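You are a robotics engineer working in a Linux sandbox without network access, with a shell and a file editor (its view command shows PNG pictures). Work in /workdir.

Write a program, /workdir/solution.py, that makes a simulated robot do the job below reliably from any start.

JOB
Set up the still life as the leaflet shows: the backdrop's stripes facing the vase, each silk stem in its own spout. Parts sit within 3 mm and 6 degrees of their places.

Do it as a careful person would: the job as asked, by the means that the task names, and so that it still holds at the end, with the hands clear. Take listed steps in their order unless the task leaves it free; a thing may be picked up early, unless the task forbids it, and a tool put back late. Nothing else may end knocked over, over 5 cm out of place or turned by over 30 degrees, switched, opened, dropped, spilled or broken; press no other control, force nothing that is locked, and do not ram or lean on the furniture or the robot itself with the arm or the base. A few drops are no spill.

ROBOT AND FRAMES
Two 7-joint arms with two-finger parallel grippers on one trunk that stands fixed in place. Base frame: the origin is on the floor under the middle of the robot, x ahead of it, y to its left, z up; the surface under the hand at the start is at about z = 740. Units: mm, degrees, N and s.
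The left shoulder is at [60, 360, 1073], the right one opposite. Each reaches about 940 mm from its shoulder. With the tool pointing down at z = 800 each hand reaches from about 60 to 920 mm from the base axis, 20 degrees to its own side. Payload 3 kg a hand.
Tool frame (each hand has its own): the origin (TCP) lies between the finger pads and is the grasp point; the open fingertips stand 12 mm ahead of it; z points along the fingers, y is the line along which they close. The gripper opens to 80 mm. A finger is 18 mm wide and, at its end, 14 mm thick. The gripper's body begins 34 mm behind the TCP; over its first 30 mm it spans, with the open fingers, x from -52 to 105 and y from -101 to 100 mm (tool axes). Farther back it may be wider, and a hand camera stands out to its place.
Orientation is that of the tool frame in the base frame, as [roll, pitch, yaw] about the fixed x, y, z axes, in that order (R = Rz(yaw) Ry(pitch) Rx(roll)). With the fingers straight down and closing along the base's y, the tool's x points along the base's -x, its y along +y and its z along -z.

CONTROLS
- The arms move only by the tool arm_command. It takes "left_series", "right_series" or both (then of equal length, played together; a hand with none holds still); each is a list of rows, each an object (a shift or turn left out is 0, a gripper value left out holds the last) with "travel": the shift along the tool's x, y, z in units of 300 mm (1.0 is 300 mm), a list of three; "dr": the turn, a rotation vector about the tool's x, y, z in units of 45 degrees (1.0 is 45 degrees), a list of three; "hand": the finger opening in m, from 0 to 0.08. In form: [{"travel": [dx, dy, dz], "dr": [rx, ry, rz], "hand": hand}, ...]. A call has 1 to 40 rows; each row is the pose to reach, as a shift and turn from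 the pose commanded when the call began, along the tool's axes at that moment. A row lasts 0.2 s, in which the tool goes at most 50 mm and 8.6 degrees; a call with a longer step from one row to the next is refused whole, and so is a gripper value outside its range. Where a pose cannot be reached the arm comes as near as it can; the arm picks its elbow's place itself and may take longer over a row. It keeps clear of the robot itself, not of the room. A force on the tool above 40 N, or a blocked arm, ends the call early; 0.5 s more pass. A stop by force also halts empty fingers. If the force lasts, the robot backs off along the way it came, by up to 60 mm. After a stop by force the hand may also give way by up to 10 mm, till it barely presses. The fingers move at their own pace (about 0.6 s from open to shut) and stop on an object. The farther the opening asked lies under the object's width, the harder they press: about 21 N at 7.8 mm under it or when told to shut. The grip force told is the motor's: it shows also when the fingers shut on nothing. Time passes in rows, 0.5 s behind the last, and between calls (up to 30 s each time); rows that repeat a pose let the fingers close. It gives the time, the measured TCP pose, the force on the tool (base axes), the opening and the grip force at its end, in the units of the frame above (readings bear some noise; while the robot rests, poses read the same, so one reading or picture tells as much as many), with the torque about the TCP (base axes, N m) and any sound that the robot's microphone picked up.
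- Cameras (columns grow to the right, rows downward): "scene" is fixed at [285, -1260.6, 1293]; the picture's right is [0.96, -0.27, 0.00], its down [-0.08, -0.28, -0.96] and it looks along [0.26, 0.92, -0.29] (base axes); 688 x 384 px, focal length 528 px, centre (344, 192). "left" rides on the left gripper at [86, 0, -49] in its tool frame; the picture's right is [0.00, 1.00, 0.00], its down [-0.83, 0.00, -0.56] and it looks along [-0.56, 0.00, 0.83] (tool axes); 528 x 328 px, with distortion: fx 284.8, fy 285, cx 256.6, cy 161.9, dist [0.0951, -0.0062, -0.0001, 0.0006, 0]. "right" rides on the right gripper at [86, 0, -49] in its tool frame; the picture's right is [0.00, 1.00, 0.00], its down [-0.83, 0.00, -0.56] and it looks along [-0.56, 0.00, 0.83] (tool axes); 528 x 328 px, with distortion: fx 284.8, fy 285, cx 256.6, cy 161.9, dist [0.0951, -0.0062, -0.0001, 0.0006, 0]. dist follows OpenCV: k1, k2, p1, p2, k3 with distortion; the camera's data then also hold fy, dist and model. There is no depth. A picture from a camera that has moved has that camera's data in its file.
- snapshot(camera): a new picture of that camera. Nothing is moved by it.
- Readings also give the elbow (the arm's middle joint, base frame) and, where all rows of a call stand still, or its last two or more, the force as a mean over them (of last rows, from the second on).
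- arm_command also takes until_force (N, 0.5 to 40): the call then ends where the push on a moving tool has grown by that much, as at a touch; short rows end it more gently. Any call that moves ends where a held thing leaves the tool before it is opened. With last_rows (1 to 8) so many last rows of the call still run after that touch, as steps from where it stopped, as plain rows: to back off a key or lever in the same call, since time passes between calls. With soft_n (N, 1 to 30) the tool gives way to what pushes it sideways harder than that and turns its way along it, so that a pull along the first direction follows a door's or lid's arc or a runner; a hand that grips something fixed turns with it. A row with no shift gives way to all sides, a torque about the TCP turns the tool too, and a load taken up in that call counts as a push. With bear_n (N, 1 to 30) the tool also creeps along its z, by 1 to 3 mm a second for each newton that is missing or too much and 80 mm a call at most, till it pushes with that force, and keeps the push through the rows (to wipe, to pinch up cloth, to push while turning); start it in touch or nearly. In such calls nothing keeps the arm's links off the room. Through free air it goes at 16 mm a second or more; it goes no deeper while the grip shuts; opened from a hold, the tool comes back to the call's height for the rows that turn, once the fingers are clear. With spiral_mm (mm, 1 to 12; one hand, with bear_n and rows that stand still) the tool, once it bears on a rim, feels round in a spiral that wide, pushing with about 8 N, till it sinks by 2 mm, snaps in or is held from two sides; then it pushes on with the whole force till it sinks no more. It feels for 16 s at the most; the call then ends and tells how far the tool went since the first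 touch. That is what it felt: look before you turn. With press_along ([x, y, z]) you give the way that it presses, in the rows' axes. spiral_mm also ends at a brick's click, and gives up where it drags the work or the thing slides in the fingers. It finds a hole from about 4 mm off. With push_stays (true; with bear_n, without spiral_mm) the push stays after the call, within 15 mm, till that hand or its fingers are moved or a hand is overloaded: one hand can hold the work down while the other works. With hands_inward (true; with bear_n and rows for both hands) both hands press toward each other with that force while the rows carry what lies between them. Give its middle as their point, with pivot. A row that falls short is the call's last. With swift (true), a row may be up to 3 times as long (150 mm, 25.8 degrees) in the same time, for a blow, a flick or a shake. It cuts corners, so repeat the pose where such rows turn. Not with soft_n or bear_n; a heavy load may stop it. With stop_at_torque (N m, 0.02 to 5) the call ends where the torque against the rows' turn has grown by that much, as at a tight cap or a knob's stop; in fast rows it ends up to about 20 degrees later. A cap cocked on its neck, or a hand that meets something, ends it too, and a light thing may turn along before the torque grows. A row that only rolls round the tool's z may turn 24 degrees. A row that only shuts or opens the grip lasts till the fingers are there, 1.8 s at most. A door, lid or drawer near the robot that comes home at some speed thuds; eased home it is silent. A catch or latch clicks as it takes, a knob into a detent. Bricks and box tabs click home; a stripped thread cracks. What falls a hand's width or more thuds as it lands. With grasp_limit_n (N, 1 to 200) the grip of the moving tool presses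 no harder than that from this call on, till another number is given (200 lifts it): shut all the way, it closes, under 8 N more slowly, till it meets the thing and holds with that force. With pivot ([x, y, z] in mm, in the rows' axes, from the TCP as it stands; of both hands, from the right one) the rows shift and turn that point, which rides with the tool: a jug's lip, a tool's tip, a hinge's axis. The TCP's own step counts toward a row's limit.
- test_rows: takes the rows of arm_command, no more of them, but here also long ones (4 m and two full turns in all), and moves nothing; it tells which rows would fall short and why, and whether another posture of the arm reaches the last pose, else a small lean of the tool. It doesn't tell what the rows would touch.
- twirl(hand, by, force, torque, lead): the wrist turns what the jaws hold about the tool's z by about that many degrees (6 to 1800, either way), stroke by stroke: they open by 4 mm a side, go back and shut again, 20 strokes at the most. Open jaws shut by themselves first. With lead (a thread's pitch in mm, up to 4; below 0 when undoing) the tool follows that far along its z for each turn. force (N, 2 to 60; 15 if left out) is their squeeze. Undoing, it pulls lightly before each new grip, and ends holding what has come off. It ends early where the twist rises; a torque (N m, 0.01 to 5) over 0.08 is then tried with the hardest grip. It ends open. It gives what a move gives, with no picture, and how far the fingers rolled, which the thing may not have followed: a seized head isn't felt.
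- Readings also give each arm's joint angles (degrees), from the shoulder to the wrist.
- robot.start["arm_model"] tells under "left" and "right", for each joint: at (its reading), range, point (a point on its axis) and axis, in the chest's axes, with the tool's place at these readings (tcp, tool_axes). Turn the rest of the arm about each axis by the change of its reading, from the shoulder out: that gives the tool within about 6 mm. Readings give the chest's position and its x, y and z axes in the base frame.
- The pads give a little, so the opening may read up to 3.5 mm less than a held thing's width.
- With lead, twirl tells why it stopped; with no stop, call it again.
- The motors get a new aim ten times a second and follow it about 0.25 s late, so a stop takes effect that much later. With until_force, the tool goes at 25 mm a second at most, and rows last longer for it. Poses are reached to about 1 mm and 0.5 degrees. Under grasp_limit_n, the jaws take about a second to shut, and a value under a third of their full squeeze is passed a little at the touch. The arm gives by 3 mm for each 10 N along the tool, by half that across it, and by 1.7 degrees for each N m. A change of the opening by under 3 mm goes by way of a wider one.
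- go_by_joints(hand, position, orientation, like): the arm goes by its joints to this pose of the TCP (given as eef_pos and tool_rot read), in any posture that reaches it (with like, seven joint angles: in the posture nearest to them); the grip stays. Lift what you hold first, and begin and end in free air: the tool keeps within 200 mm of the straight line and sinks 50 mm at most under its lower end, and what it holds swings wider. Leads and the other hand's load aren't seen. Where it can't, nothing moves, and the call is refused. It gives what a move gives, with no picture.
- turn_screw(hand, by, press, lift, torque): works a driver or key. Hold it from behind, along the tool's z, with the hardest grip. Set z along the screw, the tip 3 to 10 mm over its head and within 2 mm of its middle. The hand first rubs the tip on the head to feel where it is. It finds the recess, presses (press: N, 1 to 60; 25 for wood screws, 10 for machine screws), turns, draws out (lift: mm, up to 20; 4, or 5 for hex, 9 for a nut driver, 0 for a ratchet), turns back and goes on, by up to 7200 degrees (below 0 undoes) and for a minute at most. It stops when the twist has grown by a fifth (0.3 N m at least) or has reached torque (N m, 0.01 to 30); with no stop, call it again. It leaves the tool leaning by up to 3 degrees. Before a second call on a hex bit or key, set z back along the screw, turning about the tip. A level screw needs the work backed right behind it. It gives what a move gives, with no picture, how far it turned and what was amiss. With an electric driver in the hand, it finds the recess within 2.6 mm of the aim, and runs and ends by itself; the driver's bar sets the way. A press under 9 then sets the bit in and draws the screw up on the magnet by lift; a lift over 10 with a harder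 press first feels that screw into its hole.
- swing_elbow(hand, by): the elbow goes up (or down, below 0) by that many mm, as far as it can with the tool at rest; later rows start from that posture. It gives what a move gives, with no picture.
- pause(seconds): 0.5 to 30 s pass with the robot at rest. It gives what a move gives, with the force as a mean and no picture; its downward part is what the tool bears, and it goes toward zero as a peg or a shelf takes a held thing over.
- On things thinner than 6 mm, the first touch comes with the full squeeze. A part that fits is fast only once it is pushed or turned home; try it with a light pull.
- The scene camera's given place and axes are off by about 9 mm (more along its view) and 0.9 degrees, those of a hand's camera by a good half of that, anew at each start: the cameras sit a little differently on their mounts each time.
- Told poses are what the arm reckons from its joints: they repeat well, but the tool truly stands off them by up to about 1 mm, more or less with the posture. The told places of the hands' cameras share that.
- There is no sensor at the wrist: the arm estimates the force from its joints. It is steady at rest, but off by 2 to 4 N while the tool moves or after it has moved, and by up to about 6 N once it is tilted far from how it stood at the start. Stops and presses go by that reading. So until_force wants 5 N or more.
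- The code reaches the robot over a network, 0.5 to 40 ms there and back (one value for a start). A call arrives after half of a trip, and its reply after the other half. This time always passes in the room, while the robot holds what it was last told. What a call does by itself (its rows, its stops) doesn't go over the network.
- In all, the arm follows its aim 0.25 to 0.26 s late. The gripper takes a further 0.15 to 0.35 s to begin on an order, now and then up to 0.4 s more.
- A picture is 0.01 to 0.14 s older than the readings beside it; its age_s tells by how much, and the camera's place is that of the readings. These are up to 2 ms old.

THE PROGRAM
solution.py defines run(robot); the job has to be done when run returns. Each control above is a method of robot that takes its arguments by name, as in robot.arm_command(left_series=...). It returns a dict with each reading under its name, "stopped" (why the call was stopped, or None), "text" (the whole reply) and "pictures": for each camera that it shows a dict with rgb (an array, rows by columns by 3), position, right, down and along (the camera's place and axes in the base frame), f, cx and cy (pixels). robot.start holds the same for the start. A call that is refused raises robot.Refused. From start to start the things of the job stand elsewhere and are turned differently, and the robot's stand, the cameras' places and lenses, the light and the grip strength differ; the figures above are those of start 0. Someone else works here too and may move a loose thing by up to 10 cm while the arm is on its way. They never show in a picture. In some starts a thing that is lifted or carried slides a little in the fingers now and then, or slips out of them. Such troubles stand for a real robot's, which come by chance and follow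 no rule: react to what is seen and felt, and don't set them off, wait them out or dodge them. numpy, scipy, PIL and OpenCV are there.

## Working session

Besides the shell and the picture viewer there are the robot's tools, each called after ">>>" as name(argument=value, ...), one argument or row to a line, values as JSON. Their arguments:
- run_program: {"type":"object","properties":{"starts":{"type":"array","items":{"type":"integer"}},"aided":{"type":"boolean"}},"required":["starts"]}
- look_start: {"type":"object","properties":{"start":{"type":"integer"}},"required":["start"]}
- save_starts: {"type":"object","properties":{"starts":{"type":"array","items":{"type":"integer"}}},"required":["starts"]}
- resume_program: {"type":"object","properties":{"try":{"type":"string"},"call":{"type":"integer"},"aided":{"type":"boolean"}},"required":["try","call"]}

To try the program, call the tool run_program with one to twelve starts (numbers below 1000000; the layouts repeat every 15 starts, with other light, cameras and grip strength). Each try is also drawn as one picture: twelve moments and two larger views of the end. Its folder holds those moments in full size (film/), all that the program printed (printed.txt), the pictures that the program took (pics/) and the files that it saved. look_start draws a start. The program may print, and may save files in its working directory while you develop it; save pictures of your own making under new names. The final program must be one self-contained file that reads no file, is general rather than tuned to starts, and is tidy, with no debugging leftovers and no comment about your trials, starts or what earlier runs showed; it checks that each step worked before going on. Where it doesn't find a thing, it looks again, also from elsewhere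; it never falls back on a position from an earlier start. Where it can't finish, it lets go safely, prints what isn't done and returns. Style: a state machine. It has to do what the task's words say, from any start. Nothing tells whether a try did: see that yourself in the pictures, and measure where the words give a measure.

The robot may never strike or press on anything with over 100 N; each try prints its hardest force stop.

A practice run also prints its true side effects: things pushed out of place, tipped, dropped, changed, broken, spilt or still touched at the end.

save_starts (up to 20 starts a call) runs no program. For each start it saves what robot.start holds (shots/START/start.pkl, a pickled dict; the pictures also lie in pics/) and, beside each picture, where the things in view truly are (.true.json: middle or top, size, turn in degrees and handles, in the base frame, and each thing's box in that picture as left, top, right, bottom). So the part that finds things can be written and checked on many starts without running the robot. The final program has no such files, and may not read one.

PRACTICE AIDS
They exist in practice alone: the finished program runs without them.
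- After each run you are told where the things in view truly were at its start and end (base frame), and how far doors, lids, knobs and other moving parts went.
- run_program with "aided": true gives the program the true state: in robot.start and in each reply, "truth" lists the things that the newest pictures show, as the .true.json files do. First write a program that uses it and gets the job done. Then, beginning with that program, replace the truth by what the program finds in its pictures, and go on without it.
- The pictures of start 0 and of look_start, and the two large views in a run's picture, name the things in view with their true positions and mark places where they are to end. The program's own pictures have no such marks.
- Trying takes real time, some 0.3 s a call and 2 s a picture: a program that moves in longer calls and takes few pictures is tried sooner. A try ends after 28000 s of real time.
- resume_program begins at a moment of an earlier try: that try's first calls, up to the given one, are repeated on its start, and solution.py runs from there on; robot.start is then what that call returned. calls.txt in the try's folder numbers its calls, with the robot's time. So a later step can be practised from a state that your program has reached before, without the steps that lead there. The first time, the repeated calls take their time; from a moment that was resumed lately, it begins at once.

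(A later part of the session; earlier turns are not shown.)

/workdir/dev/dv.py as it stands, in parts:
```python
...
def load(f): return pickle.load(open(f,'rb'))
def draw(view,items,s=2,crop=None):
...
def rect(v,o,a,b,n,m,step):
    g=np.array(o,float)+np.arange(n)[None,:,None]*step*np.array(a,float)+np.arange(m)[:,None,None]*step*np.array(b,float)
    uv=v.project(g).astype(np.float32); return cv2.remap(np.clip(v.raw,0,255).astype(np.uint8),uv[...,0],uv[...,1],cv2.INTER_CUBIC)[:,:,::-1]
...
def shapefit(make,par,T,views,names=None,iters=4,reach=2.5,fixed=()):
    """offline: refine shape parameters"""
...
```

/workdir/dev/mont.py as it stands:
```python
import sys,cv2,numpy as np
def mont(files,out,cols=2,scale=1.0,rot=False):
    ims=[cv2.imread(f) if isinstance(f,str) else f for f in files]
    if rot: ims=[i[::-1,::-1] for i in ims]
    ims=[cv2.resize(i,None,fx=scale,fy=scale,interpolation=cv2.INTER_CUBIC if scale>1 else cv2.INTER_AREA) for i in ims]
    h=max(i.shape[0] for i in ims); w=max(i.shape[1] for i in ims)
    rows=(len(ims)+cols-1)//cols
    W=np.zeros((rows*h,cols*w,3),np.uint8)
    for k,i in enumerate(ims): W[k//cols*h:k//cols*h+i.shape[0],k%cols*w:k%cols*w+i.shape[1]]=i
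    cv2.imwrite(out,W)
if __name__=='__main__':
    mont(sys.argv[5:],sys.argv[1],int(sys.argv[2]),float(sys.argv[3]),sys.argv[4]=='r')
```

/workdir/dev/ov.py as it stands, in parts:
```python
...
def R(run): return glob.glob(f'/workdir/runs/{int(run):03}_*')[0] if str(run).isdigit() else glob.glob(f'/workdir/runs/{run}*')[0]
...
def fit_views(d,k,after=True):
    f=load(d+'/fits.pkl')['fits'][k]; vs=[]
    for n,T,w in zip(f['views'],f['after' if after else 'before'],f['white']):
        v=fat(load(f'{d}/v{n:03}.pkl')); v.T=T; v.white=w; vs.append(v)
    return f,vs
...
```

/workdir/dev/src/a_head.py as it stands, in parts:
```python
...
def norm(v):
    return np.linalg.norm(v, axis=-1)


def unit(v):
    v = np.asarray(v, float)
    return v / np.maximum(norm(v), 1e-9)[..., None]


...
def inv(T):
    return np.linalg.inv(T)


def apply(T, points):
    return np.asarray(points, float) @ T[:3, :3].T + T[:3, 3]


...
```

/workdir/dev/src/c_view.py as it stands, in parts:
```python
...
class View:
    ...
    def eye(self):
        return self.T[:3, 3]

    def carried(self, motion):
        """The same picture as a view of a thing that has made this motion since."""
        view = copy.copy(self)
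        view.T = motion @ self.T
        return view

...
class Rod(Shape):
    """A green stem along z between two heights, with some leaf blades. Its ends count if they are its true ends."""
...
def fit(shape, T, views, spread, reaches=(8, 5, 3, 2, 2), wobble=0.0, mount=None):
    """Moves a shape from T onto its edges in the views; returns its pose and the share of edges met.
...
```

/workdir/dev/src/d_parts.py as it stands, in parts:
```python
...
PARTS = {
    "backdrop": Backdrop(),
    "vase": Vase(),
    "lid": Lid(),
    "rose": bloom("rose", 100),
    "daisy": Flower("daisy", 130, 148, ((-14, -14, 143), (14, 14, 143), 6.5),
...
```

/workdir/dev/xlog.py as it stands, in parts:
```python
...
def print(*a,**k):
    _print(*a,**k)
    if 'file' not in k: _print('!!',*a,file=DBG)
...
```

```bash
cd /workdir/dev; ls /workdir/runs/019_start225 | grep -v '^v[0-9]\|^state' ; ./lg 019_start225 'inspect_part.*sprig' 75 170
```

```text
calls.txt
debug.txt
film
film.png
fits.pkl
pics
printed.txt
solution.py
inspect_part #395 t586 r1207 cpu38 sprig right seat c151 o11 hold[-0.9 -2.6 65.2] z[0.31 0.86 -0.41]
 . view 107 right az25 el20 eye [-274. 145. 114.]
 . view 108 right az-26 el20 eye [-276. 299. 112.]
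 . fit#110 sprig_seated v[107, 108] sh0.41 met[59, 58] d[0.6 -1.7 -0.1] r[-0.6 -0.3 1.2] [-108.3 226.2 -12.] z[-0.04 -0.02 1.] y[-0.04 -1. -0.03]
 . fit#111 sprig_seated v[107, 108] sh0.39 met[41, 75] d[-0.3 -2. 0.2] r[-2.6 0.1 2.8] [-108.2 222.4 -11.7] z[-0.04 0.03 1.] y[0.01 1. -0.03]
 . fit#112 sprig_seated v[107, 108] sh0.42 met[59, 64] d[-0. -0. 0.] r[-0. -0.1 -0.2] [-108.2 226.2 -12.] z[-0.04 -0.02 1.] y[-0.04 -1. -0.03]
fetch #404 t606 r1237 cpu39 sprig right seat c146 o11 hold[-0.9 -2.6 65.2] z[0.31 0.86 -0.41]
 . #405 cmd right rows5 op10.9 F[-0.2, 3.1, -2.3] M[0.06, -0.36, -0.26] 
 . view 109 right az65 el56 eye [-141. 166. 171.]
 . fit#113 sprig_seated v[107, 108, 109] sh0.34 met[25, 70, 65] d[-0.4 -1.9 -0.2] r[-2.3 -0.1 1.5] [-108.7 224.3 -12.3] z[-0.04 0.02 1.] y[0.02 1. -0.01]
 . fit#114 sprig_seated v[107, 108, 109] sh0.41 met[57, 61, 63] d[-0.1 -0.1 0.] r[-0.2 0.7 -0.7] [-108.1 226.2 -11.9] z[-0.05 -0.03 1.] y[-0.05 -1. -0.03]
 . fit#115 sprig_seated v[107, 108, 109] sh0.41 met[58, 61, 65] d[-0.2 -0.2 -0.] r[-0.1 0.1 -0.1] [-107.9 226.5 -11.9] z[-0.05 -0.03 1.] y[-0.05 -1. -0.03]
grasp #410 t617 r1253 cpu39 
 . #411 cmd right rows4 op10.9 F[0.4, 2.0, -0.6] M[0.03, 0.16, 0.05] 
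 . #412 cmd right rows10 op10.9 F[1.0, 1.5, -0.8] M[0.16, 0.15, 0.05] 
 . #413 cmd right rows5 op4.2 F[2.4, 1.3, -0.5] M[0.1, 0.13, 0.03] 
 . #414 cmd right rows6 op4.2 F[1.5, 1.8, -1.2] M[0.14, 0.26, 0.14] 
carry #414 t624 r1271 cpu39 sprig right seat c146 o11 hold[-0.8 -2.7 65.3] z[0.31 0.86 -0.4]
 . #415 carry to [-150. 140. 199.] 
 . #416 carry to [-154. -196. 120.] 
 . #417 carry to [-29. -107. 209.] 
align #417 t630 r1284 cpu39 
 . view 110 left az-30 el10 eye [-188. 43. 168.]
 . view 111 left az-80 el22 eye [-59. 121. 205.]
 . view 112 right az76 el23 eye [-38. -170. 271.]
 . fit#116 lid v[110, 111, 112] sh0.79 met[85, 86, 0] d[0.5 -0.4 0.] r[0. -0. -0.8] [-21.8 0.5 80.5] z[0. -0. 1.] y[0.07 1. 0.]
 . fit#117 sprig v[110, 111] sh0.54 met[91, 66] d[-0.6 -2.6 1.8] r[-2.8 0.4 2.7] [-26.7 -64. 145.5] z[-0.03 -0.55 0.84] y[0. 0.84 0.55]
 . fit#118 sprig v[110, 111] sh0.64 met[119, 67] d[0.8 2.7 1.8] r[1.4 -1.2 9.9] [-26.9 -64. 145.5] z[-0.01 -0.57 0.82] y[0.12 -0.82 -0.56]
 . fit#119 sprig v[110, 111] sh0.62 met[116, 68] d[-0.1 0.2 0.1] r[0.1 0. 0.2] [-26.8 -64.2 145.4] z[-0.01 -0.57 0.82] y[0.13 -0.82 -0.56]
 . fit#120 sprig v[110, 111] sh0.62 met[117, 68] d[0. -0. 2.] r[0. 0. -0.] [-26.8 -64.1 145.4] z[-0.01 -0.57 0.82] y[0.13 -0.82 -0.56]
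 . #427 cmd right rows12 op4.2 F[0.9, 0.9, -0.8] M[0.33, 0.04, 0.06] 
 . view 113 left az-80 el22 eye [-59. 121. 205.]
 . view 114 right az69 el23 eye [-44. -155. 249.]
 . fit#122 lid v[113, 114] sh0.76 met[84, 0] d[0. -0. 0.] r[0. -0. -0.] [-21.8 0.5 80.5] z[0. -0. 1.] y[0.07 1. 0.]
 . fit#123 sprig v[113, 110] sh0.57 met[84, 104] d[0.5 -0.2 0.] r[-1.1 -1.1 -4.1] [-24.8 -47.4 125.6] z[-0.06 -0.57 0.82] y[0.12 0.81 0.57]
 . fit#124 sprig v[113, 110] sh0.59 met[64, 121] d[-0.4 0.4 0.] r[-0.2 0.3 0.9] [-24.9 -47.5 125.5] z[-0.05 -0.59 0.81] y[-0.04 -0.8 -0.59]
 . fit#125 sprig v[113, 110] sh0.59 met[64, 122] d[-0. 0. 0.] r[0. 0. 0.] [-24.9 -47.5 125.5] z[-0.05 -0.59 0.81] y[-0.04 -0.8 -0.59]
 . fit#126 sprig v[113, 110] sh0.59 met[64, 121] d[0. -0. 1.] r[0. 0. 0.] [-24.9 -47.5 125.5] z[-0.05 -0.59 0.81] y[-0.04 -0.8 -0.59]
insert #429 t646 r1326 cpu41 sprig right seat c146 o11 hold[-1.8 -1.5 63.5] z[0.47 0.8 -0.37]
 . #430 cmd right rows24 op4.2 F[0.8, -0.6, 1.3] M[0.39, 0.07, 0.14] 
 . #431 cmd right rows5 op11.2 F[-1.5, 0.5, -2.1] M[0.4, 0.1, -0.07] 
 . #432 cmd right rows6 op11.2 F[0.3, 2.8, -2.0] M[0.47, 0.08, -0.03] 
check #432 t655 r1348 cpu41 
 . view 115 left az-80 el22 eye [-59. 121. 205.]
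 . view 116 right az68 el23 eye [-70. -176. 214.]
 . view 117 left az-50 el10 eye [-148. 89. 171.]
 . fit#128 lid v[115, 116, 117] sh0.66 met[81, 46, 94] d[0. -0. 0.] r[0. -0. -0.] [-21.8 0.5 80.5] z[0. -0. 1.] y[0.07 1. 0.]
 . fit#129 sprig_seated v[115, 116, 117] sh0.47 met[79, 58, 76] d[1.2 0.2 -0.5] r[2.9 -1.5 -5.] [-22.2 -27.2 99.] z[-0.07 -0.62 0.78] y[0.14 0.77 0.62]
 . fit#130 sprig_seated v[115, 116, 117] sh0.41 met[68, 52, 60] d[-0.4 0.1 0.7] r[-2.6 0.7 1.] [-23. -28.1 99.7] z[-0.06 -0.62 0.78] y[-0.04 -0.78 -0.62]
 . fit#131 sprig_seated v[115, 116, 117] sh0.47 met[79, 60, 77] d[0.1 0.2 0.] r[0.1 -0. -0.] [-22.1 -27.1 99.1] z[-0.07 -0.62 0.78] y[0.14 0.77 0.63]
choose #440 t669 r1376 cpu42 
 . place sprig [-22.1 -27.1 99.1] z[-0.07 -0.62 0.78] y[0.14 0.77 0.63] [2.1 6.1]
inspect_part #440 t669 r1376 cpu42 sprig left seat c121 o11 hold[-2.6 -0.7 61.2] z[0.88 0.24 -0.41]
 . view 118 left az-50 el20 eye [-137. 64. 210.]
 . view 119 left az0 el20 eye [-196. -64. 210.]
 . fit#132 sprig v[118, 119] sh0.52 met[80, 103] d[0. 0.5 0.6] r[0.3 0.4 -0.9] [-22.1 -27.1 99.9] z[-0.07 -0.63 0.78] y[0.16 0.76 0.63]
 . fit#133 sprig v[118, 119] sh0.38 met[71, 69] d[0.4 -2.4 -1.] r[-2.5 -0.8 3.2] [-22.1 -24.6 99.9] z[-0.07 -0.66 0.75] y[-0.08 -0.75 -0.66]
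 . fit#134 sprig v[118, 119] sh0.54 met[82, 106] d[0.3 -0.1 0.2] r[0.1 0.3 -0.5] [-21.8 -27.3 100.] z[-0.06 -0.63 0.78] y[0.16 0.76 0.63]
 . fit#135 sprig v[118, 119] sh0.63 met[80, 103] d[0.5 -0.2 -0.8] r[0.3 0.7 1.2] [-22.9 -42.1 117.8] z[-0.05 -0.64 0.77] y[0.14 0.76 0.64]
fetch #446 t676 r1390 cpu43 sprig left seat c111 o11 hold[-2.8 -0.8 60.6] z[0.94 0.25 -0.21]
 . #447 cmd left rows5 op10.9 F[1.3, -4.7, -0.7] M[0.47, 0.07, 0.16] 
 . view 120 left az-11 el-24 eye [-133. -51. 108.]
 . fit#137 sprig v[118, 119, 120] sh0.55 met[81, 66, 75] d[-1.2 1. -0.1] r[0.2 0. -0.7] [-23.9 -41.1 118.4] z[-0.05 -0.64 0.77] y[0.15 0.75 0.64]
 . fit#138 sprig v[118, 119, 120] sh0.50 met[59, 60, 82] d[0.9 -1.2 0.2] r[-0.6 0.9 1.6] [-23.6 -41.2 118.7] z[-0.07 -0.64 0.76] y[-0.12 -0.75 -0.65]
 . fit#139 sprig v[118, 119, 120] sh0.64 met[82, 103, 76] d[0.2 -0.3 0.2] r[-0. 0.1 -0.] [-23.7 -41.5 118.4] z[-0.05 -0.64 0.77] y[0.16 0.75 0.64]
 . fit#140 sprig v[118, 119, 120] sh0.64 met[81, 103, 75] d[0.2 -0.1 -1.4] r[-0.1 0.2 -0.2] [-23.6 -42. 118.8] z[-0.04 -0.64 0.77] y[0.16 0.75 0.64]
grasp #450 t681 r1400 cpu43 
 . #451 cmd left rows4 op10.9 F[0.2, -5.3, -2.1] M[0.27, -0.52, 0.5] 
 . #452 cmd left rows10 op10.9 F[0.6, -5.0, -1.2] M[0.46, -0.35, 0.58] 
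 . #453 cmd left rows5 op0.0 F[0.9, -6.5, -0.7] M[0.39, -0.22, 0.7] 
!! grasp: the fingers read 0.0 mm on the sprig
recover #453 t687 r1412 cpu43 
 . #454 cmd left rows5 op10.9 F[0.0, -7.0, -1.3] M[0.39, -0.29, 0.75] 
 . #455 cmd left rows9 op10.9 F[2.5, -5.3, -2.0] M[0.24, -0.36, 0.71] 
choose #455 t691 r1419 cpu43 
```

```bash
cd /workdir/dev; for s in 226 233; do echo == $s; ./lg 019_start$s 'inspect_part.*sprig' 32 170; done
```

```text
== 226
inspect_part #536 t817 r1579 cpu55 sprig right seat c153 o11 hold[-1.2 -2.5 65.2] z[0.39 0.83 -0.41]
 . view 143 right az50 el20 eye [-223. 89. 113.]
 . view 144 right az0 el21 eye [-286. 222. 113.]
 . fit#143 sprig_seated v[143, 144] sh0.35 met[73, 51] d[0.4 -0.9 -1.3] r[-1.4 -0.6 -1.5] [-109.6 222.3 -13.7] z[-0.03 0.04 1.] y[0.04 1. -0.04]
 . fit#144 sprig_seated v[143, 144] sh0.35 met[71, 59] d[-0.4 -1.4 -0.2] r[-1.6 1.3 -3.9] [-109.6 224.7 -12.7] z[-0.04 -0.01 1.] y[-0.08 -1. -0.01]
 . fit#145 sprig_seated v[143, 144] sh0.34 met[66, 54] d[0.1 -0. -0.1] r[-0.1 0.2 -1.2] [-109.4 222.3 -13.8] z[-0.02 0.05 1.] y[0.06 1. -0.05]
!! the sprig is not where it should be
 . REFUSED go_by_joints it found no way there; nothing moved
search #551 t839 r1598 cpu56 
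choose #551 t839 r1598 cpu56 
search #551 t839 r1598 cpu56 
 . view 145 left az-16 el81 eye [-27. 375. 404.]
 . view 146 left az-69 el65 eye [-92. 567. 371.]
 . view 147 left az-6 el58 eye [-294. 275. 347.]
 . view 148 left az-18 el71 eye [-272. 142. 388.]
 . view 149 left az-28 el64 eye [19. 254. 369.]
 . view 150 right az37 el69 eye [11. -73. 371.]
 . view 151 right az22 el68 eye [-112. -325. 368.]
 . view 152 right az13 el62 eye [-296. -308. 350.]
 . view 153 right az14 el64 eye [-316. -34. 357.]
choose #579 t872 r1630 cpu57 
 . place sprig [-108.1 222.9 -13.2] z[-0.03 0.02 1.] y[0.02 1. -0.02] [288.6 37.5]
inspect_part #579 t872 r1630 cpu58 sprig right seat c158 o11 hold[-1.2 -2.5 65.2] z[0.39 0.83 -0.41]
 . view 154 right az51 el20 eye [-220. 86. 111.]
 . view 155 right az0 el20 eye [-285. 222. 112.]
 . fit#149 sprig_seated v[154, 155] sh0.35 met[54, 52] d[0.4 -0.4 0.1] r[-1.2 -1.3 -1.3] [-107.7 222.4 -13.1] z[-0.05 0.04 1.] y[0.04 1. -0.04]
 . fit#150 sprig_seated v[154, 155] sh0.35 met[50, 60] d[0.2 -1.9 0.9] r[-1.8 1.3 -4.] [-108.3 224.8 -12.3] z[-0.05 -0.01 1.] y[-0.09 -1. -0.01]
 . fit#151 sprig_seated v[154, 155] sh0.35 met[52, 54] d[0.4 0.2 -0.1] r[0. -0. -0.1] [-107.3 222.6 -13.2] z[-0.05 0.04 1.] y[0.04 1. -0.04]
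!! the sprig is not where it should be
 . REFUSED go_by_joints it found no way there; nothing moved
search #590 t888 r1646 cpu58 
choose #590 t888 r1646 cpu58 
== 233
inspect_part #366 t563 r1167 cpu43 sprig right seat c173 o11 hold[-1.2 -2.5 65.2] z[0.39 0.83 -0.41]
 . view 97 right az50 el20 eye [-231. 86. 108.]
 . view 98 right az-0 el20 eye [-294. 227. 108.]
 . fit#101 sprig_seated v[97, 98] sh0.40 met[82, 64] d[-1.6 -0.8 0.1] r[-0.6 0.5 -0.4] [-107.2 226.8 -12.4] z[-0.06 -0.02 1.] y[-0.09 -1. -0.02]
 . fit#102 sprig_seated v[97, 98] sh0.35 met[62, 59] d[0.8 -2.3 0.1] r[-2.6 0.4 2.5] [-108.2 223.8 -12.5] z[-0.04 0.04 1.] y[0.04 1. -0.03]
 . fit#103 sprig_seated v[97, 98] sh0.39 met[81, 57] d[-0.9 -0.7 -0.2] r[-0.4 0.3 -0.6] [-106.3 227.5 -12.6] z[-0.06 -0.03 1.] y[-0.09 -1. -0.03]
!! the sprig is not where it should be
search #379 t585 r1198 cpu44 
choose #379 t585 r1198 cpu44 
search #379 t585 r1198 cpu44 
 . view 99 left az-39 el69 eye [-20. 445. 375.]
 . view 100 left az-56 el63 eye [-153. 558. 357.]
 . view 101 left az23 el64 eye [-236. 197. 362.]
 . view 102 left az-10 el72 eye [-324. 170. 382.]
 . view 103 left az1 el58 eye [-73. 179. 340.]
 . view 104 right az18 el57 eye [-56. -43. 337.]
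 . view 105 right az20 el61 eye [-90. -317. 353.]
 . view 106 right az6 el63 eye [-327. -325. 359.]
 . view 107 right az-5 el69 eye [-300. 11. 375.]
choose #408 t621 r1262 cpu46 
 . place sprig [-110.7 225. -11.1] z[-0.03 -0. 1.] y[-0.04 -1. -0.] [288.6 36.]
inspect_part #408 t621 r1263 cpu46 sprig right seat c150 o11 hold[-1.2 -2.5 65.2] z[0.39 0.83 -0.41]
 . view 108 right az50 el20 eye [-232. 85. 109.]
 . view 109 right az-0 el20 eye [-296. 227. 109.]
 . fit#107 sprig_seated v[108, 109] sh0.35 met[83, 46] d[-2.1 -1.2 -1.3] r[-0.5 0.4 -0.6] [-108.5 226.1 -12.3] z[-0.04 -0.01 1.] y[-0.05 -1. -0.01]
 . fit#108 sprig_seated v[108, 109] sh0.36 met[59, 61] d[2.5 -0.9 -1.2] r[-2.2 -0.2 2.5] [-108.2 224. -12.2] z[-0.04 0.04 1.] y[-0. 1. -0.04]
 . fit#109 sprig_seated v[108, 109] sh0.39 met[74, 62] d[0.4 -0.2 -0.7] r[-0.2 -0.2 -1.1] [-107.7 223.8 -12.9] z[-0.04 0.04 1.] y[0.02 1. -0.04]
!! the sprig is not where it should be
search #418 t638 r1286 cpu47 
choose #418 t638 r1286 cpu47 
search #418 t638 r1286 cpu47 
 . view 110 left az-40 el73 eye [11. 390. 384.]
```

```bash
cd /workdir/dev; cat dv.py; python3 ov.py 019_start226 3 500x620 2 145
```

```text
import pickle,glob,json,os,time
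for _f in sorted(glob.glob('/workdir/dev/src/[a-y]_*.py')): exec(compile(open(_f).read(),_f,'exec'))
np.set_printoptions(suppress=True,precision=2,linewidth=170)
from mont import mont
def load(f): return pickle.load(open(f,'rb'))
def draw(view,items,s=2,crop=None):
    im=cv2.resize(np.clip(view.raw,0,255).astype(np.uint8)[:,:,::-1],None,fx=s,fy=s,interpolation=cv2.INTER_CUBIC)
    allp=[]
    for shape,T in items:
        for pts,al,col,w in shape.features(view,T):
            px=view.project(pts); px=px[view.shows(px,view.depth(pts))]; allp.append(px)
            for p in px: cv2.circle(im,tuple(np.round(((p+.5)*s-.5)*8).astype(int)),6,(0,0,255) if w==0 else (255,0,0),-1,cv2.LINE_AA,3)
    if crop:
        c=np.concatenate(allp); c=((c.min(0)+c.max(0))/2*s).astype(int); x=np.clip(c[0]-crop[0]//2,0,im.shape[1]-crop[0]); y=np.clip(c[1]-crop[1]//2,0,im.shape[0]-crop[1]); im=im[y:y+crop[1],x:x+crop[0]]
    return im
def rect(v,o,a,b,n,m,step):
    g=np.array(o,float)+np.arange(n)[None,:,None]*step*np.array(a,float)+np.arange(m)[:,None,None]*step*np.array(b,float)
    uv=v.project(g).astype(np.float32); return cv2.remap(np.clip(v.raw,0,255).astype(np.uint8),uv[...,0],uv[...,1],cv2.INTER_CUBIC)[:,:,::-1]
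def grid(im,step,s=10):
    im=im.copy(); n=int(round(s/step)); o=im.copy()
    for k in range(0,im.shape[1],n): o[:,k]=(0,0,255) if k//n%5==0 else (255,255,0)
    for k in range(0,im.shape[0],n): o[k,:]=(0,0,255) if k//n%5==0 else (255,255,0)
    return cv2.addWeighted(im,.7,o,.3,0)
def shapefit(make,par,T,views,names=None,iters=4,reach=2.5,fixed=()):
    """offline: refine shape parameters"""
    par=np.array(par,float)
    for it in range(iters):
        JJ=[];rr=[];ww=[]
        for v in views:
            base=list(make(par).features(v,T))
            alts=[]
            for k in range(len(par)):
                q=par.copy(); q[k]+=.05; alts.append(list(make(q).features(v,T)))
            for i,f in enumerate(base):
                pts,sl,off,st=feel_edges(v,*f,reach)
                if len(pts)==0: continue
                J=np.zeros((len(pts),len(par)))
                for k in range(len(par)):
                    P2,A2=alts[k][i][:2]
                    if len(P2)==0: continue
                    j=np.argmin(((pts[:,None]-P2[None])**2).sum(-1),1); d=P2[j]-pts; d-=A2[j]*(d*A2[j]).sum(1)[:,None]
                    x=(d*sl).sum(1)/.05; J[:,k]=np.where(norm(d)<.5,x,0)
                JJ.append(J); rr.append(off); ww.append(np.minimum(st/max(np.median(st),.008),1)**2)
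        J=np.concatenate(JJ); r=np.concatenate(rr); w0=np.concatenate(ww); st=np.zeros(len(par))
        reg=np.array([1e6 if k in fixed else .5 for k in range(len(par))])
        for sc in (2,1,.6,.6):
            w=w0/(1+((r-J@st)/sc)**2)**2; st=np.linalg.solve((J.T*w)@J+np.diag(reg),(J.T*w)@r)
        par+=st
    return par
def truth(s):
    T={}
    for c in ['scene','left','right']:
        for t in json.load(open(f'/workdir/shots/{s}/pics/000_{c}.true.json'))['things']: T[t['name']]=t
    return T
def stage_true(s):
    c=truth(s)['silk fern']['centre']; return np.array([c[0]-10,c[1]-225,768.])
def fat(d):
    v=View.__new__(View); v.__dict__.update(d); v.raw=v.raw.astype(np.float32); v.open_to=v.open_to.astype(np.float32); v.channels={}; return v
def survey(k):
    f=[f for f in glob.glob('/workdir/runs/01[01]_start*/survey.pkl') if int(f.split('start')[1].split('/')[0])%15==k][0]
    d=load(f); d['views']=[fat(v) for v in d['views']]; return d
def bgr(v,mask=False):
    im=np.clip(v.raw,0,255).astype(np.uint8)[:,:,::-1].copy()
    if mask: im[v.open_to<60]//=3
    return im
```

View /tmp/o.png

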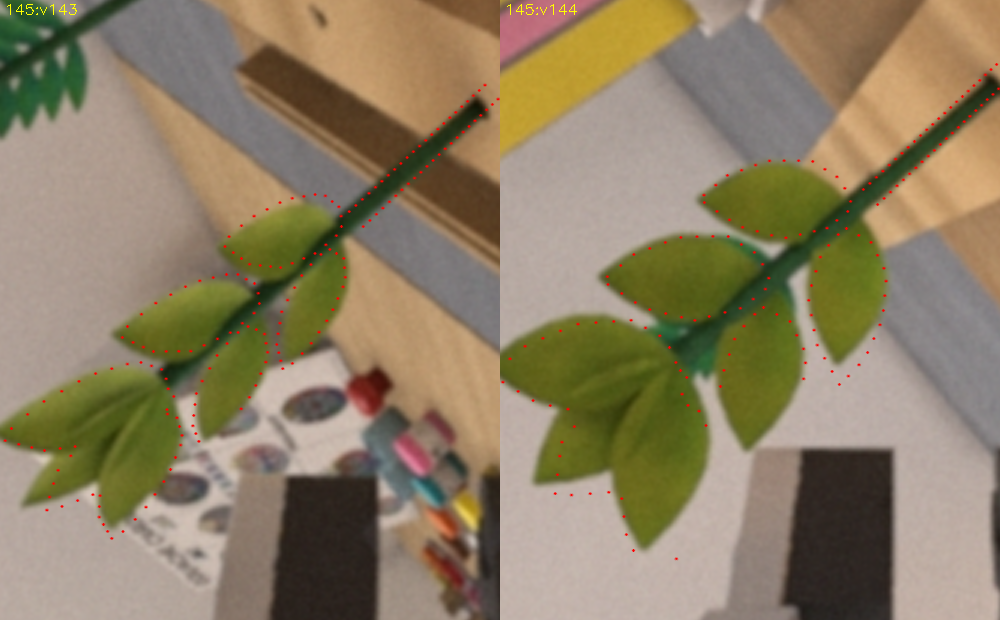

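```bash
cd /workdir/dev; cat > t20.py <<'E'
from ov import *
ims=[]
for run in sorted(glob.glob('/workdir/runs/019_*'))+sorted(glob.glob('/workdir/runs/016_*')):
    try: F=load(run+'/fits.pkl')['fits']
    except Exception: continue
    seen={}
    for k,f in enumerate(F):
        if f['name'].startswith('sprig') and f['state'] in('inspect_part','fetch','align','check'):
            for n,T in zip(f['views'],f['after']):
                if f['state']=='align' and n in seen: continue
                seen[n]=(k,f['T'],T,f['share'],f['state'])
    for n,(k,T,C,sh,st) in seen.items():
        e=apply(inv(T),C[:3,3])-118*Z
        print(run[-12:],n,k,st,round(sh,2),'d%.0f roll%.0f el%.0f'%(norm(e),np.degrees(np.arctan2(e[1],e[0])),np.degrees(np.arcsin(e[2]/norm(e)))))
E
python3 t20.py | awk '{print}' | column -c 200 | head -90
```

```text
bash: column: command not found
Traceback (most recent call last):
  File "/workdir/dev/t20.py", line 14, in <module>
    print(run[-12:],n,k,st,round(sh,2),'d%.0f roll%.0f el%.0f'%(norm(e),np.degrees(np.arctan2(e[1],e[0])),np.degrees(np.arcsin(e[2]/norm(e)))))
    ~~~~~^^^^^^^^^^^^^^^^^^^^^^^^^^^^^^^^^^^^^^^^^^^^^^^^^^^^^^^^^^^^^^^^^^^^^^^^^^^^^^^^^^^^^^^^^^^^^^^^^^^^^^^^^^^^^^^^^^^^^^^^^^^^^^^^^^^^^^
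BrokenPipeError: [Errno 32] Broken pipe
```

```bash
cd /workdir/dev; python3 t20.py > /tmp/l.txt; wc -l /tmp/l.txt; grep -E 'start(225|230|231|233)' /tmp/l.txt | cut -c10- | paste - - - | head -40
```

```text
346 /tmp/l.txt
225 107 115 fetch 0.41 d178 roll29 el6	225 108 115 fetch 0.41 d179 roll-22 el4	225 109 115 fetch 0.41 d91 roll71 el49
225 110 117 align 0.54 d246 roll148 el-39	225 111 117 align 0.54 d255 roll100 el-42	225 113 123 align 0.57 d239 roll108 el-38
225 115 131 check 0.47 d224 roll110 el-34	225 116 131 check 0.47 d87 roll-119 el51	225 117 131 check 0.47 d224 roll142 el-34
225 118 140 fetch 0.64 d212 roll138 el-32	225 119 140 fetch 0.64 d175 roll175 el-8	225 120 140 fetch 0.64 d160 roll-163 el-46
225 121 150 fetch 0.55 d205 roll156 el-22	225 122 150 fetch 0.55 d246 roll72 el-7	225 123 150 fetch 0.55 d160 roll-165 el-46
225 124 160 fetch 0.73 d186 roll161 el-12	225 125 160 fetch 0.73 d258 roll114 el-11	225 126 160 fetch 0.73 d163 roll-180 el-47
225 127 170 fetch 0.72 d184 roll163 el-12	225 128 170 fetch 0.72 d257 roll116 el-11	225 129 170 fetch 0.72 d165 roll-164 el-47
225 130 180 fetch 0.7 d183 roll153 el-13	225 131 180 fetch 0.7 d255 roll106 el-12	225 132 180 fetch 0.7 d160 roll-164 el-46
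225 133 190 fetch 0.71 d183 roll143 el-13	225 134 190 fetch 0.71 d256 roll96 el-11	225 135 190 fetch 0.71 d159 roll-179 el-44
225 136 200 fetch 0.74 d185 roll147 el-13	225 137 200 fetch 0.74 d256 roll100 el-11	225 138 200 fetch 0.74 d151 roll-164 el-37
225 139 210 fetch 0.56 d186 roll-32 el-15	225 140 210 fetch 0.56 d233 roll-112 el5	225 141 210 fetch 0.56 d168 roll-2 el-55
225 142 220 fetch 0.47 d193 roll-36 el-10	225 143 220 fetch 0.47 d267 roll-83 el-11	225 144 220 fetch 0.47 d86 roll29 el49
225 145 230 fetch 0.62 d185 roll142 el-14	225 146 230 fetch 0.62 d257 roll95 el-12	225 147 230 fetch 0.62 d167 roll180 el-45
225 148 240 fetch 0.64 d184 roll147 el-13	225 149 240 fetch 0.64 d233 roll66 el6	225 150 240 fetch 0.64 d155 roll-178 el-39
225 151 250 fetch 0.61 d184 roll151 el-13	225 152 250 fetch 0.61 d233 roll70 el6	225 153 250 fetch 0.61 d153 roll-179 el-35
225 154 260 fetch 0.71 d184 roll155 el-13	225 155 260 fetch 0.71 d255 roll107 el-11	225 156 260 fetch 0.71 d172 roll-179 el-56
230 93 112 fetch 0.42 d179 roll56 el6	230 94 112 fetch 0.42 d177 roll6 el6	230 95 112 fetch 0.42 d90 roll60 el48
230 96 114 align 0.56 d257 roll141 el-38	230 97 114 align 0.56 d233 roll98 el-29	230 99 120 align 0.51 d218 roll107 el-23
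230 101 126 align 0.52 d223 roll107 el-23	230 103 134 check 0.47 d218 roll107 el-18	230 104 134 check 0.47 d86 roll-133 el49
230 105 134 check 0.47 d241 roll133 el-35	231 122 137 fetch 0.47 d174 roll52 el5	231 123 137 fetch 0.47 d173 roll2 el6
231 124 137 fetch 0.47 d83 roll53 el49	231 125 139 align 0.46 d250 roll144 el-39	231 126 139 align 0.46 d263 roll97 el-42
231 128 145 align 0.4 d243 roll110 el-38	231 130 151 align 0.41 d243 roll110 el-38	231 132 157 align 0.44 d256 roll149 el-39
231 133 157 align 0.44 d261 roll112 el-41	231 135 163 align 0.45 d244 roll113 el-38	231 137 171 check 0.43 d228 roll109 el-32
231 138 171 check 0.43 d75 roll-139 el50	231 139 171 check 0.43 d217 roll134 el-24	233 97 103 inspect_part 0.39 d181 roll55 el4
233 98 103 inspect_part 0.39 d181 roll5 el4	233 108 109 inspect_part 0.39 d187 roll-129 el1	233 109 109 inspect_part 0.39 d184 roll-179 el3
233 119 118 fetch 0.41 d181 roll47 el5	233 120 118 fetch 0.41 d182 roll-78 el2	233 121 118 fetch 0.41 d91 roll71 el51
233 122 120 align 0.43 d272 roll134 el-45	233 123 120 align 0.43 d252 roll-176 el-17	233 127 130 inspect_part 0.37 d181 roll-80 el2
233 128 130 inspect_part 0.37 d179 roll-29 el4	233 138 136 inspect_part 0.37 d185 roll-128 el1	233 139 136 inspect_part 0.37 d183 roll-179 el3
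233 149 142 inspect_part 0.39 d182 roll56 el4	233 150 142 inspect_part 0.39 d182 roll6 el4	233 160 151 fetch 0.41 d180 roll47 el7
233 161 151 fetch 0.41 d182 roll-78 el3	233 162 151 fetch 0.41 d101 roll64 el32	233 163 153 align 0.61 d256 roll150 el-38
233 164 153 align 0.61 d233 roll105 el-30	233 166 159 align 0.54 d224 roll107 el-26	233 168 167 check 0.52 d216 roll-71 el-19
233 169 167 check 0.52 d98 roll65 el37	233 170 167 check 0.52 d233 roll-34 el-32	233 184 198 inspect_part 0.55 d185 roll164 el-2
233 185 198 inspect_part 0.55 d263 roll117 el-6		
```

```bash
cd /workdir/dev; cat > t21.py <<'E'
from ov import *
ims=[]
for run,k,n in (('019_start226',145,144),('019_start225',160,124),('019_start225',140,119),('019_start230',112,94),('019_start231',137,123),('019_start233',103,98),('019_start233',198,184),('019_start225',115,108)):
    f,vs=fit_views(R(run),k); v=[v for v in vs if v.n==n][0]; T=f['T']
    im=rect(v,apply(T,(0,-35,170)),T[:3,1],-T[:3,2],350,500,.2); im=np.ascontiguousarray(im)
    for p in PARTS['sprig'].shape.pieces:
        cv2.polylines(im,[np.round(np.c_[(p[::2,1]+35)/.2,(170-p[::2,2])/.2]).astype(np.int32)],True,(0,0,255),1,cv2.LINE_AA)
    cv2.putText(im,f'{run[-3:]} v{n}',(4,14),0,.5,(0,255,255),1); ims.append(im)
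mont(ims,'/tmp/o.png',4)
E
python3 t21.py
```

```text
(no output)
```

View /tmp/o.png

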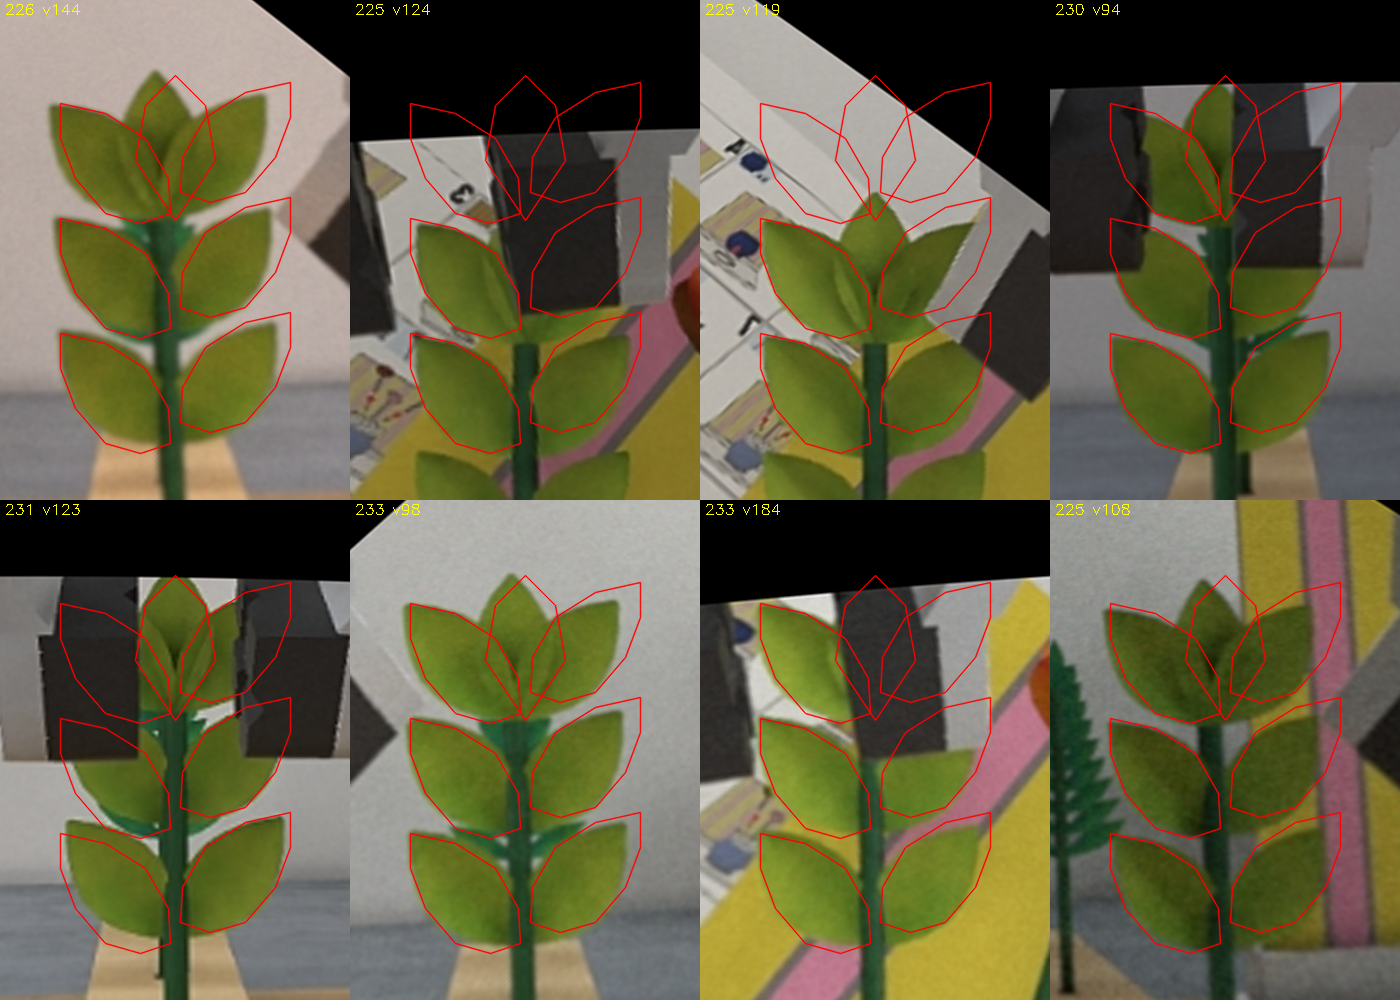

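```bash
cd /workdir/dev; cat > t21.py <<'E'
from ov import *
ims=[]
for run,k,n in (('019_start233',118,120),('019_start233',130,127),('019_start233',151,161),('019_start225',160,125),('019_start225',150,122),('019_start230',112,93),('019_start231',137,122),('019_start225',115,109)):
    f,vs=fit_views(R(run),k); v=[v for v in vs if v.n==n][0]; T=f['T']
    side=unit(np.cross(T[:3,2],v.eye-T[:3,3]))
    im=rect(v,apply(T,(0,0,170))-35*side,side,-T[:3,2],350,500,.2); im=np.ascontiguousarray(im)
    cv2.putText(im,f'{run[-3:]} v{n}',(4,14),0,.5,(0,255,255),1); ims.append(im)
mont(ims,'/tmp/o.png',4)
E
python3 t21.py
```

```text
(no output)
```

View /tmp/o.png

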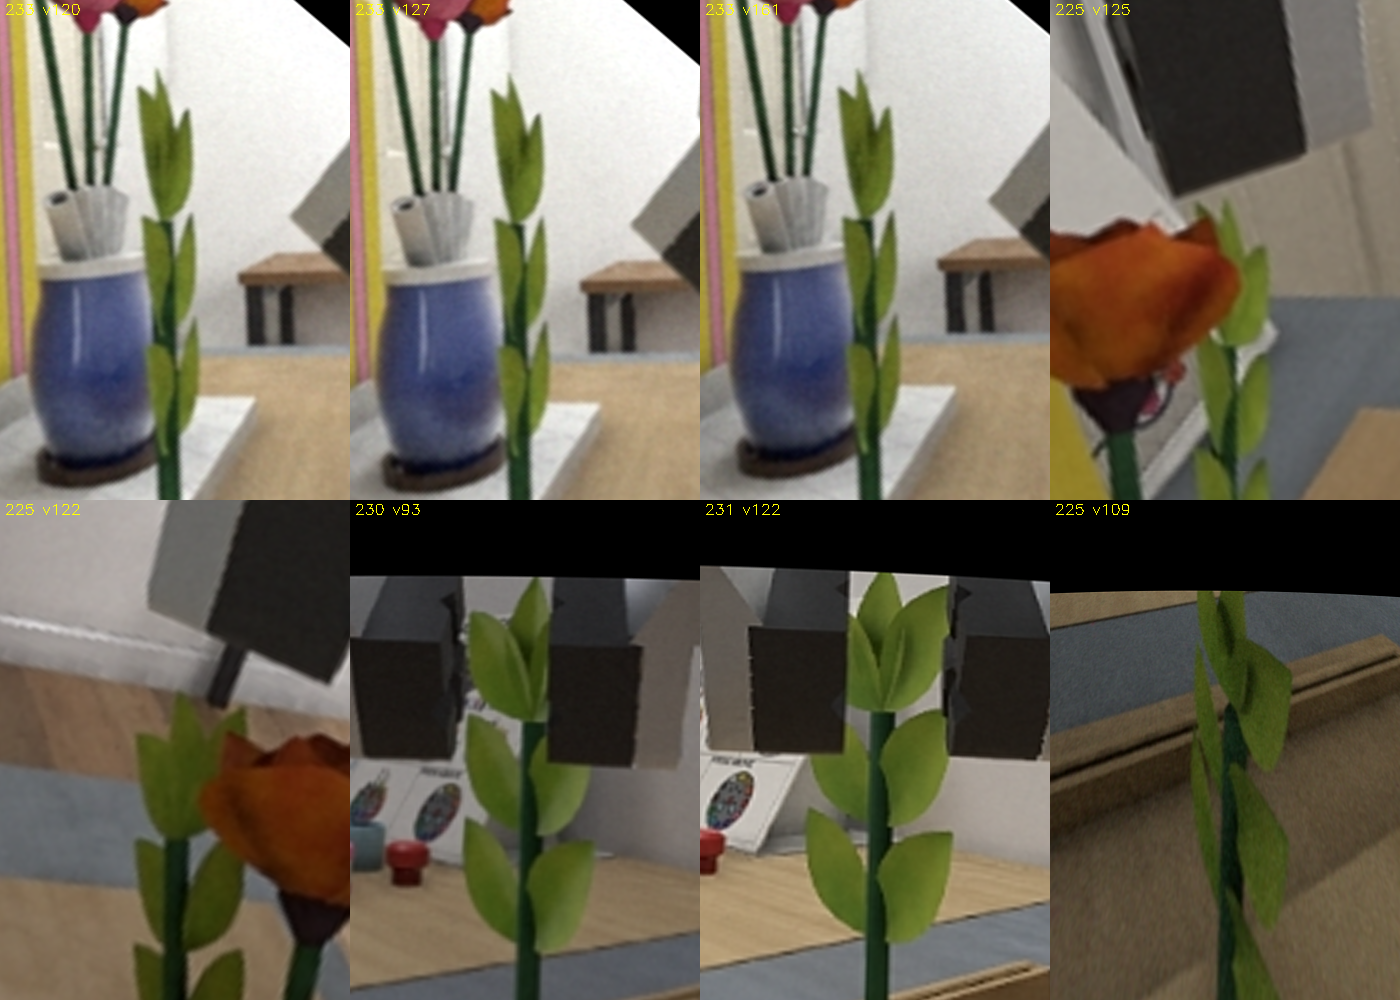

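```bash
cd /workdir/dev; cat > t22.py <<'E'
from ov import *
TS=np.array([0,.12,.3,.5,.75,1])
def make(p):
    z0,pitch,yt,h,w1,w2,w3,w4,th,tb,tt,tw=p
    W=np.array([0,w1,w2,w3,w4,0]); pcs=[]
    def lens(a,b,s=1):
        a,b=np.array(a,float),np.array(b,float); n=unit(np.cross(X,b-a))
        return np.array([a+t*(b-a)+s*w*e for t,w in zip(TS,W) for e in (n,-n,th*X,-th*X)])
    for k in range(3):
        for s in (1,-1): pcs.append(lens((0,0,z0+k*pitch),(0,s*yt,z0+k*pitch+h)))
    pcs.append(lens((0,0,tb),(0,0,tt),tw))
    return Rod(31,80,False,False,pcs)
par=np.array([83,23,21.3,21.5,4.5,7.3,7.8,5,.25,126,155,1.])
sits=[]
for run,k in (('019_start226',145),('019_start225',115),('019_start230',112),('019_start231',137),('019_start233',103),('019_start233',118),('019_start233',130),('019_start233',151),('019_start233',198)):
    f,vs=fit_views(R(run),k); sits.append([f['T'],vs])
for it in range(5):
    for s in sits:
        s[0],sh=fit(make(par),s[0],s[1],(3,3,3 if it<1 else 1,3,3,6),(8,5,3,2,2),wobble=.7); print('%.2f'%sh,end=' ')
    vs=[v.carried(inv(T)) for T,V in sits for v in V]
    par=shapefit(make,par,np.eye(4),vs,iters=2,reach=3); print(par)
ims=[]
for T,V in sits[:4]+sits[5:6]:
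    for v in V[:2]: ims.append(draw(v,[(make(par),T)],3,(400,460)))
mont(ims,'/tmp/o.png',4)
for T,V in sits: print(T[:3,3],T[:3,2],T[:3,1])
E
python3 t22.py
```

```text
0.49 0.46 0.48 0.49 0.51 0.45 0.47 0.45 0.69 [ 82.19  22.71  21.17  23.21   3.69   7.32   8.15   5.46   0.26 126.4  154.94   0.97]
0.58 0.53 0.49 0.55 0.58 0.50 0.56 0.53 0.79 [ 81.6   22.68  21.16  23.93   3.1    6.98   8.32   5.72   0.26 125.72 155.83   1.01]
0.60 0.57 0.49 0.59 0.59 0.49 0.55 0.51 0.78 [ 81.42  22.68  21.37  24.16   2.96   6.81   8.27   5.84   0.24 125.13 156.58   0.99]
0.61 0.57 0.50 0.59 0.62 0.49 0.56 0.51 0.77 [ 81.31  22.68  21.42  24.28   2.81   6.74   8.28   5.89   0.23 125.28 156.83   0.97]
0.59 0.58 0.50 0.57 0.61 0.48 0.55 0.51 0.77 [ 81.15  22.68  21.45  24.47   2.39   6.66   8.27   5.94   0.22 125.21 156.88   0.97]
[545.29 149.79 754.25] [-0.03  0.01  1.  ] [-0.01  1.   -0.01]
[544.64 199.41 754.08] [-0.03  0.01  1.  ] [ 0.01 -1.    0.01]
[594.52 148.96 754.45] [-0.02  0.01  1.  ] [ 0.03 -1.    0.01]
[495.7  299.32 755.8 ] [-0.04  0.    1.  ] [ 0.02 -1.    0.  ]
[547.24  99.02 754.72] [-0.04  0.01  1.  ] [ 0.02 -1.    0.01]
[546.31  97.76 754.63] [-0.03  0.01  1.  ] [ 0.02 -1.    0.01]
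[546.12  99.88 754.84] [-0.04  0.01  1.  ] [ 0.01 -1.    0.01]
[546.44  98.13 754.57] [-0.04  0.01  1.  ] [ 0.01 -1.    0.01]
[ 634.6  -152.09  866.11] [-0.02 -0.64  0.76] [0.04 0.76 0.64]
```

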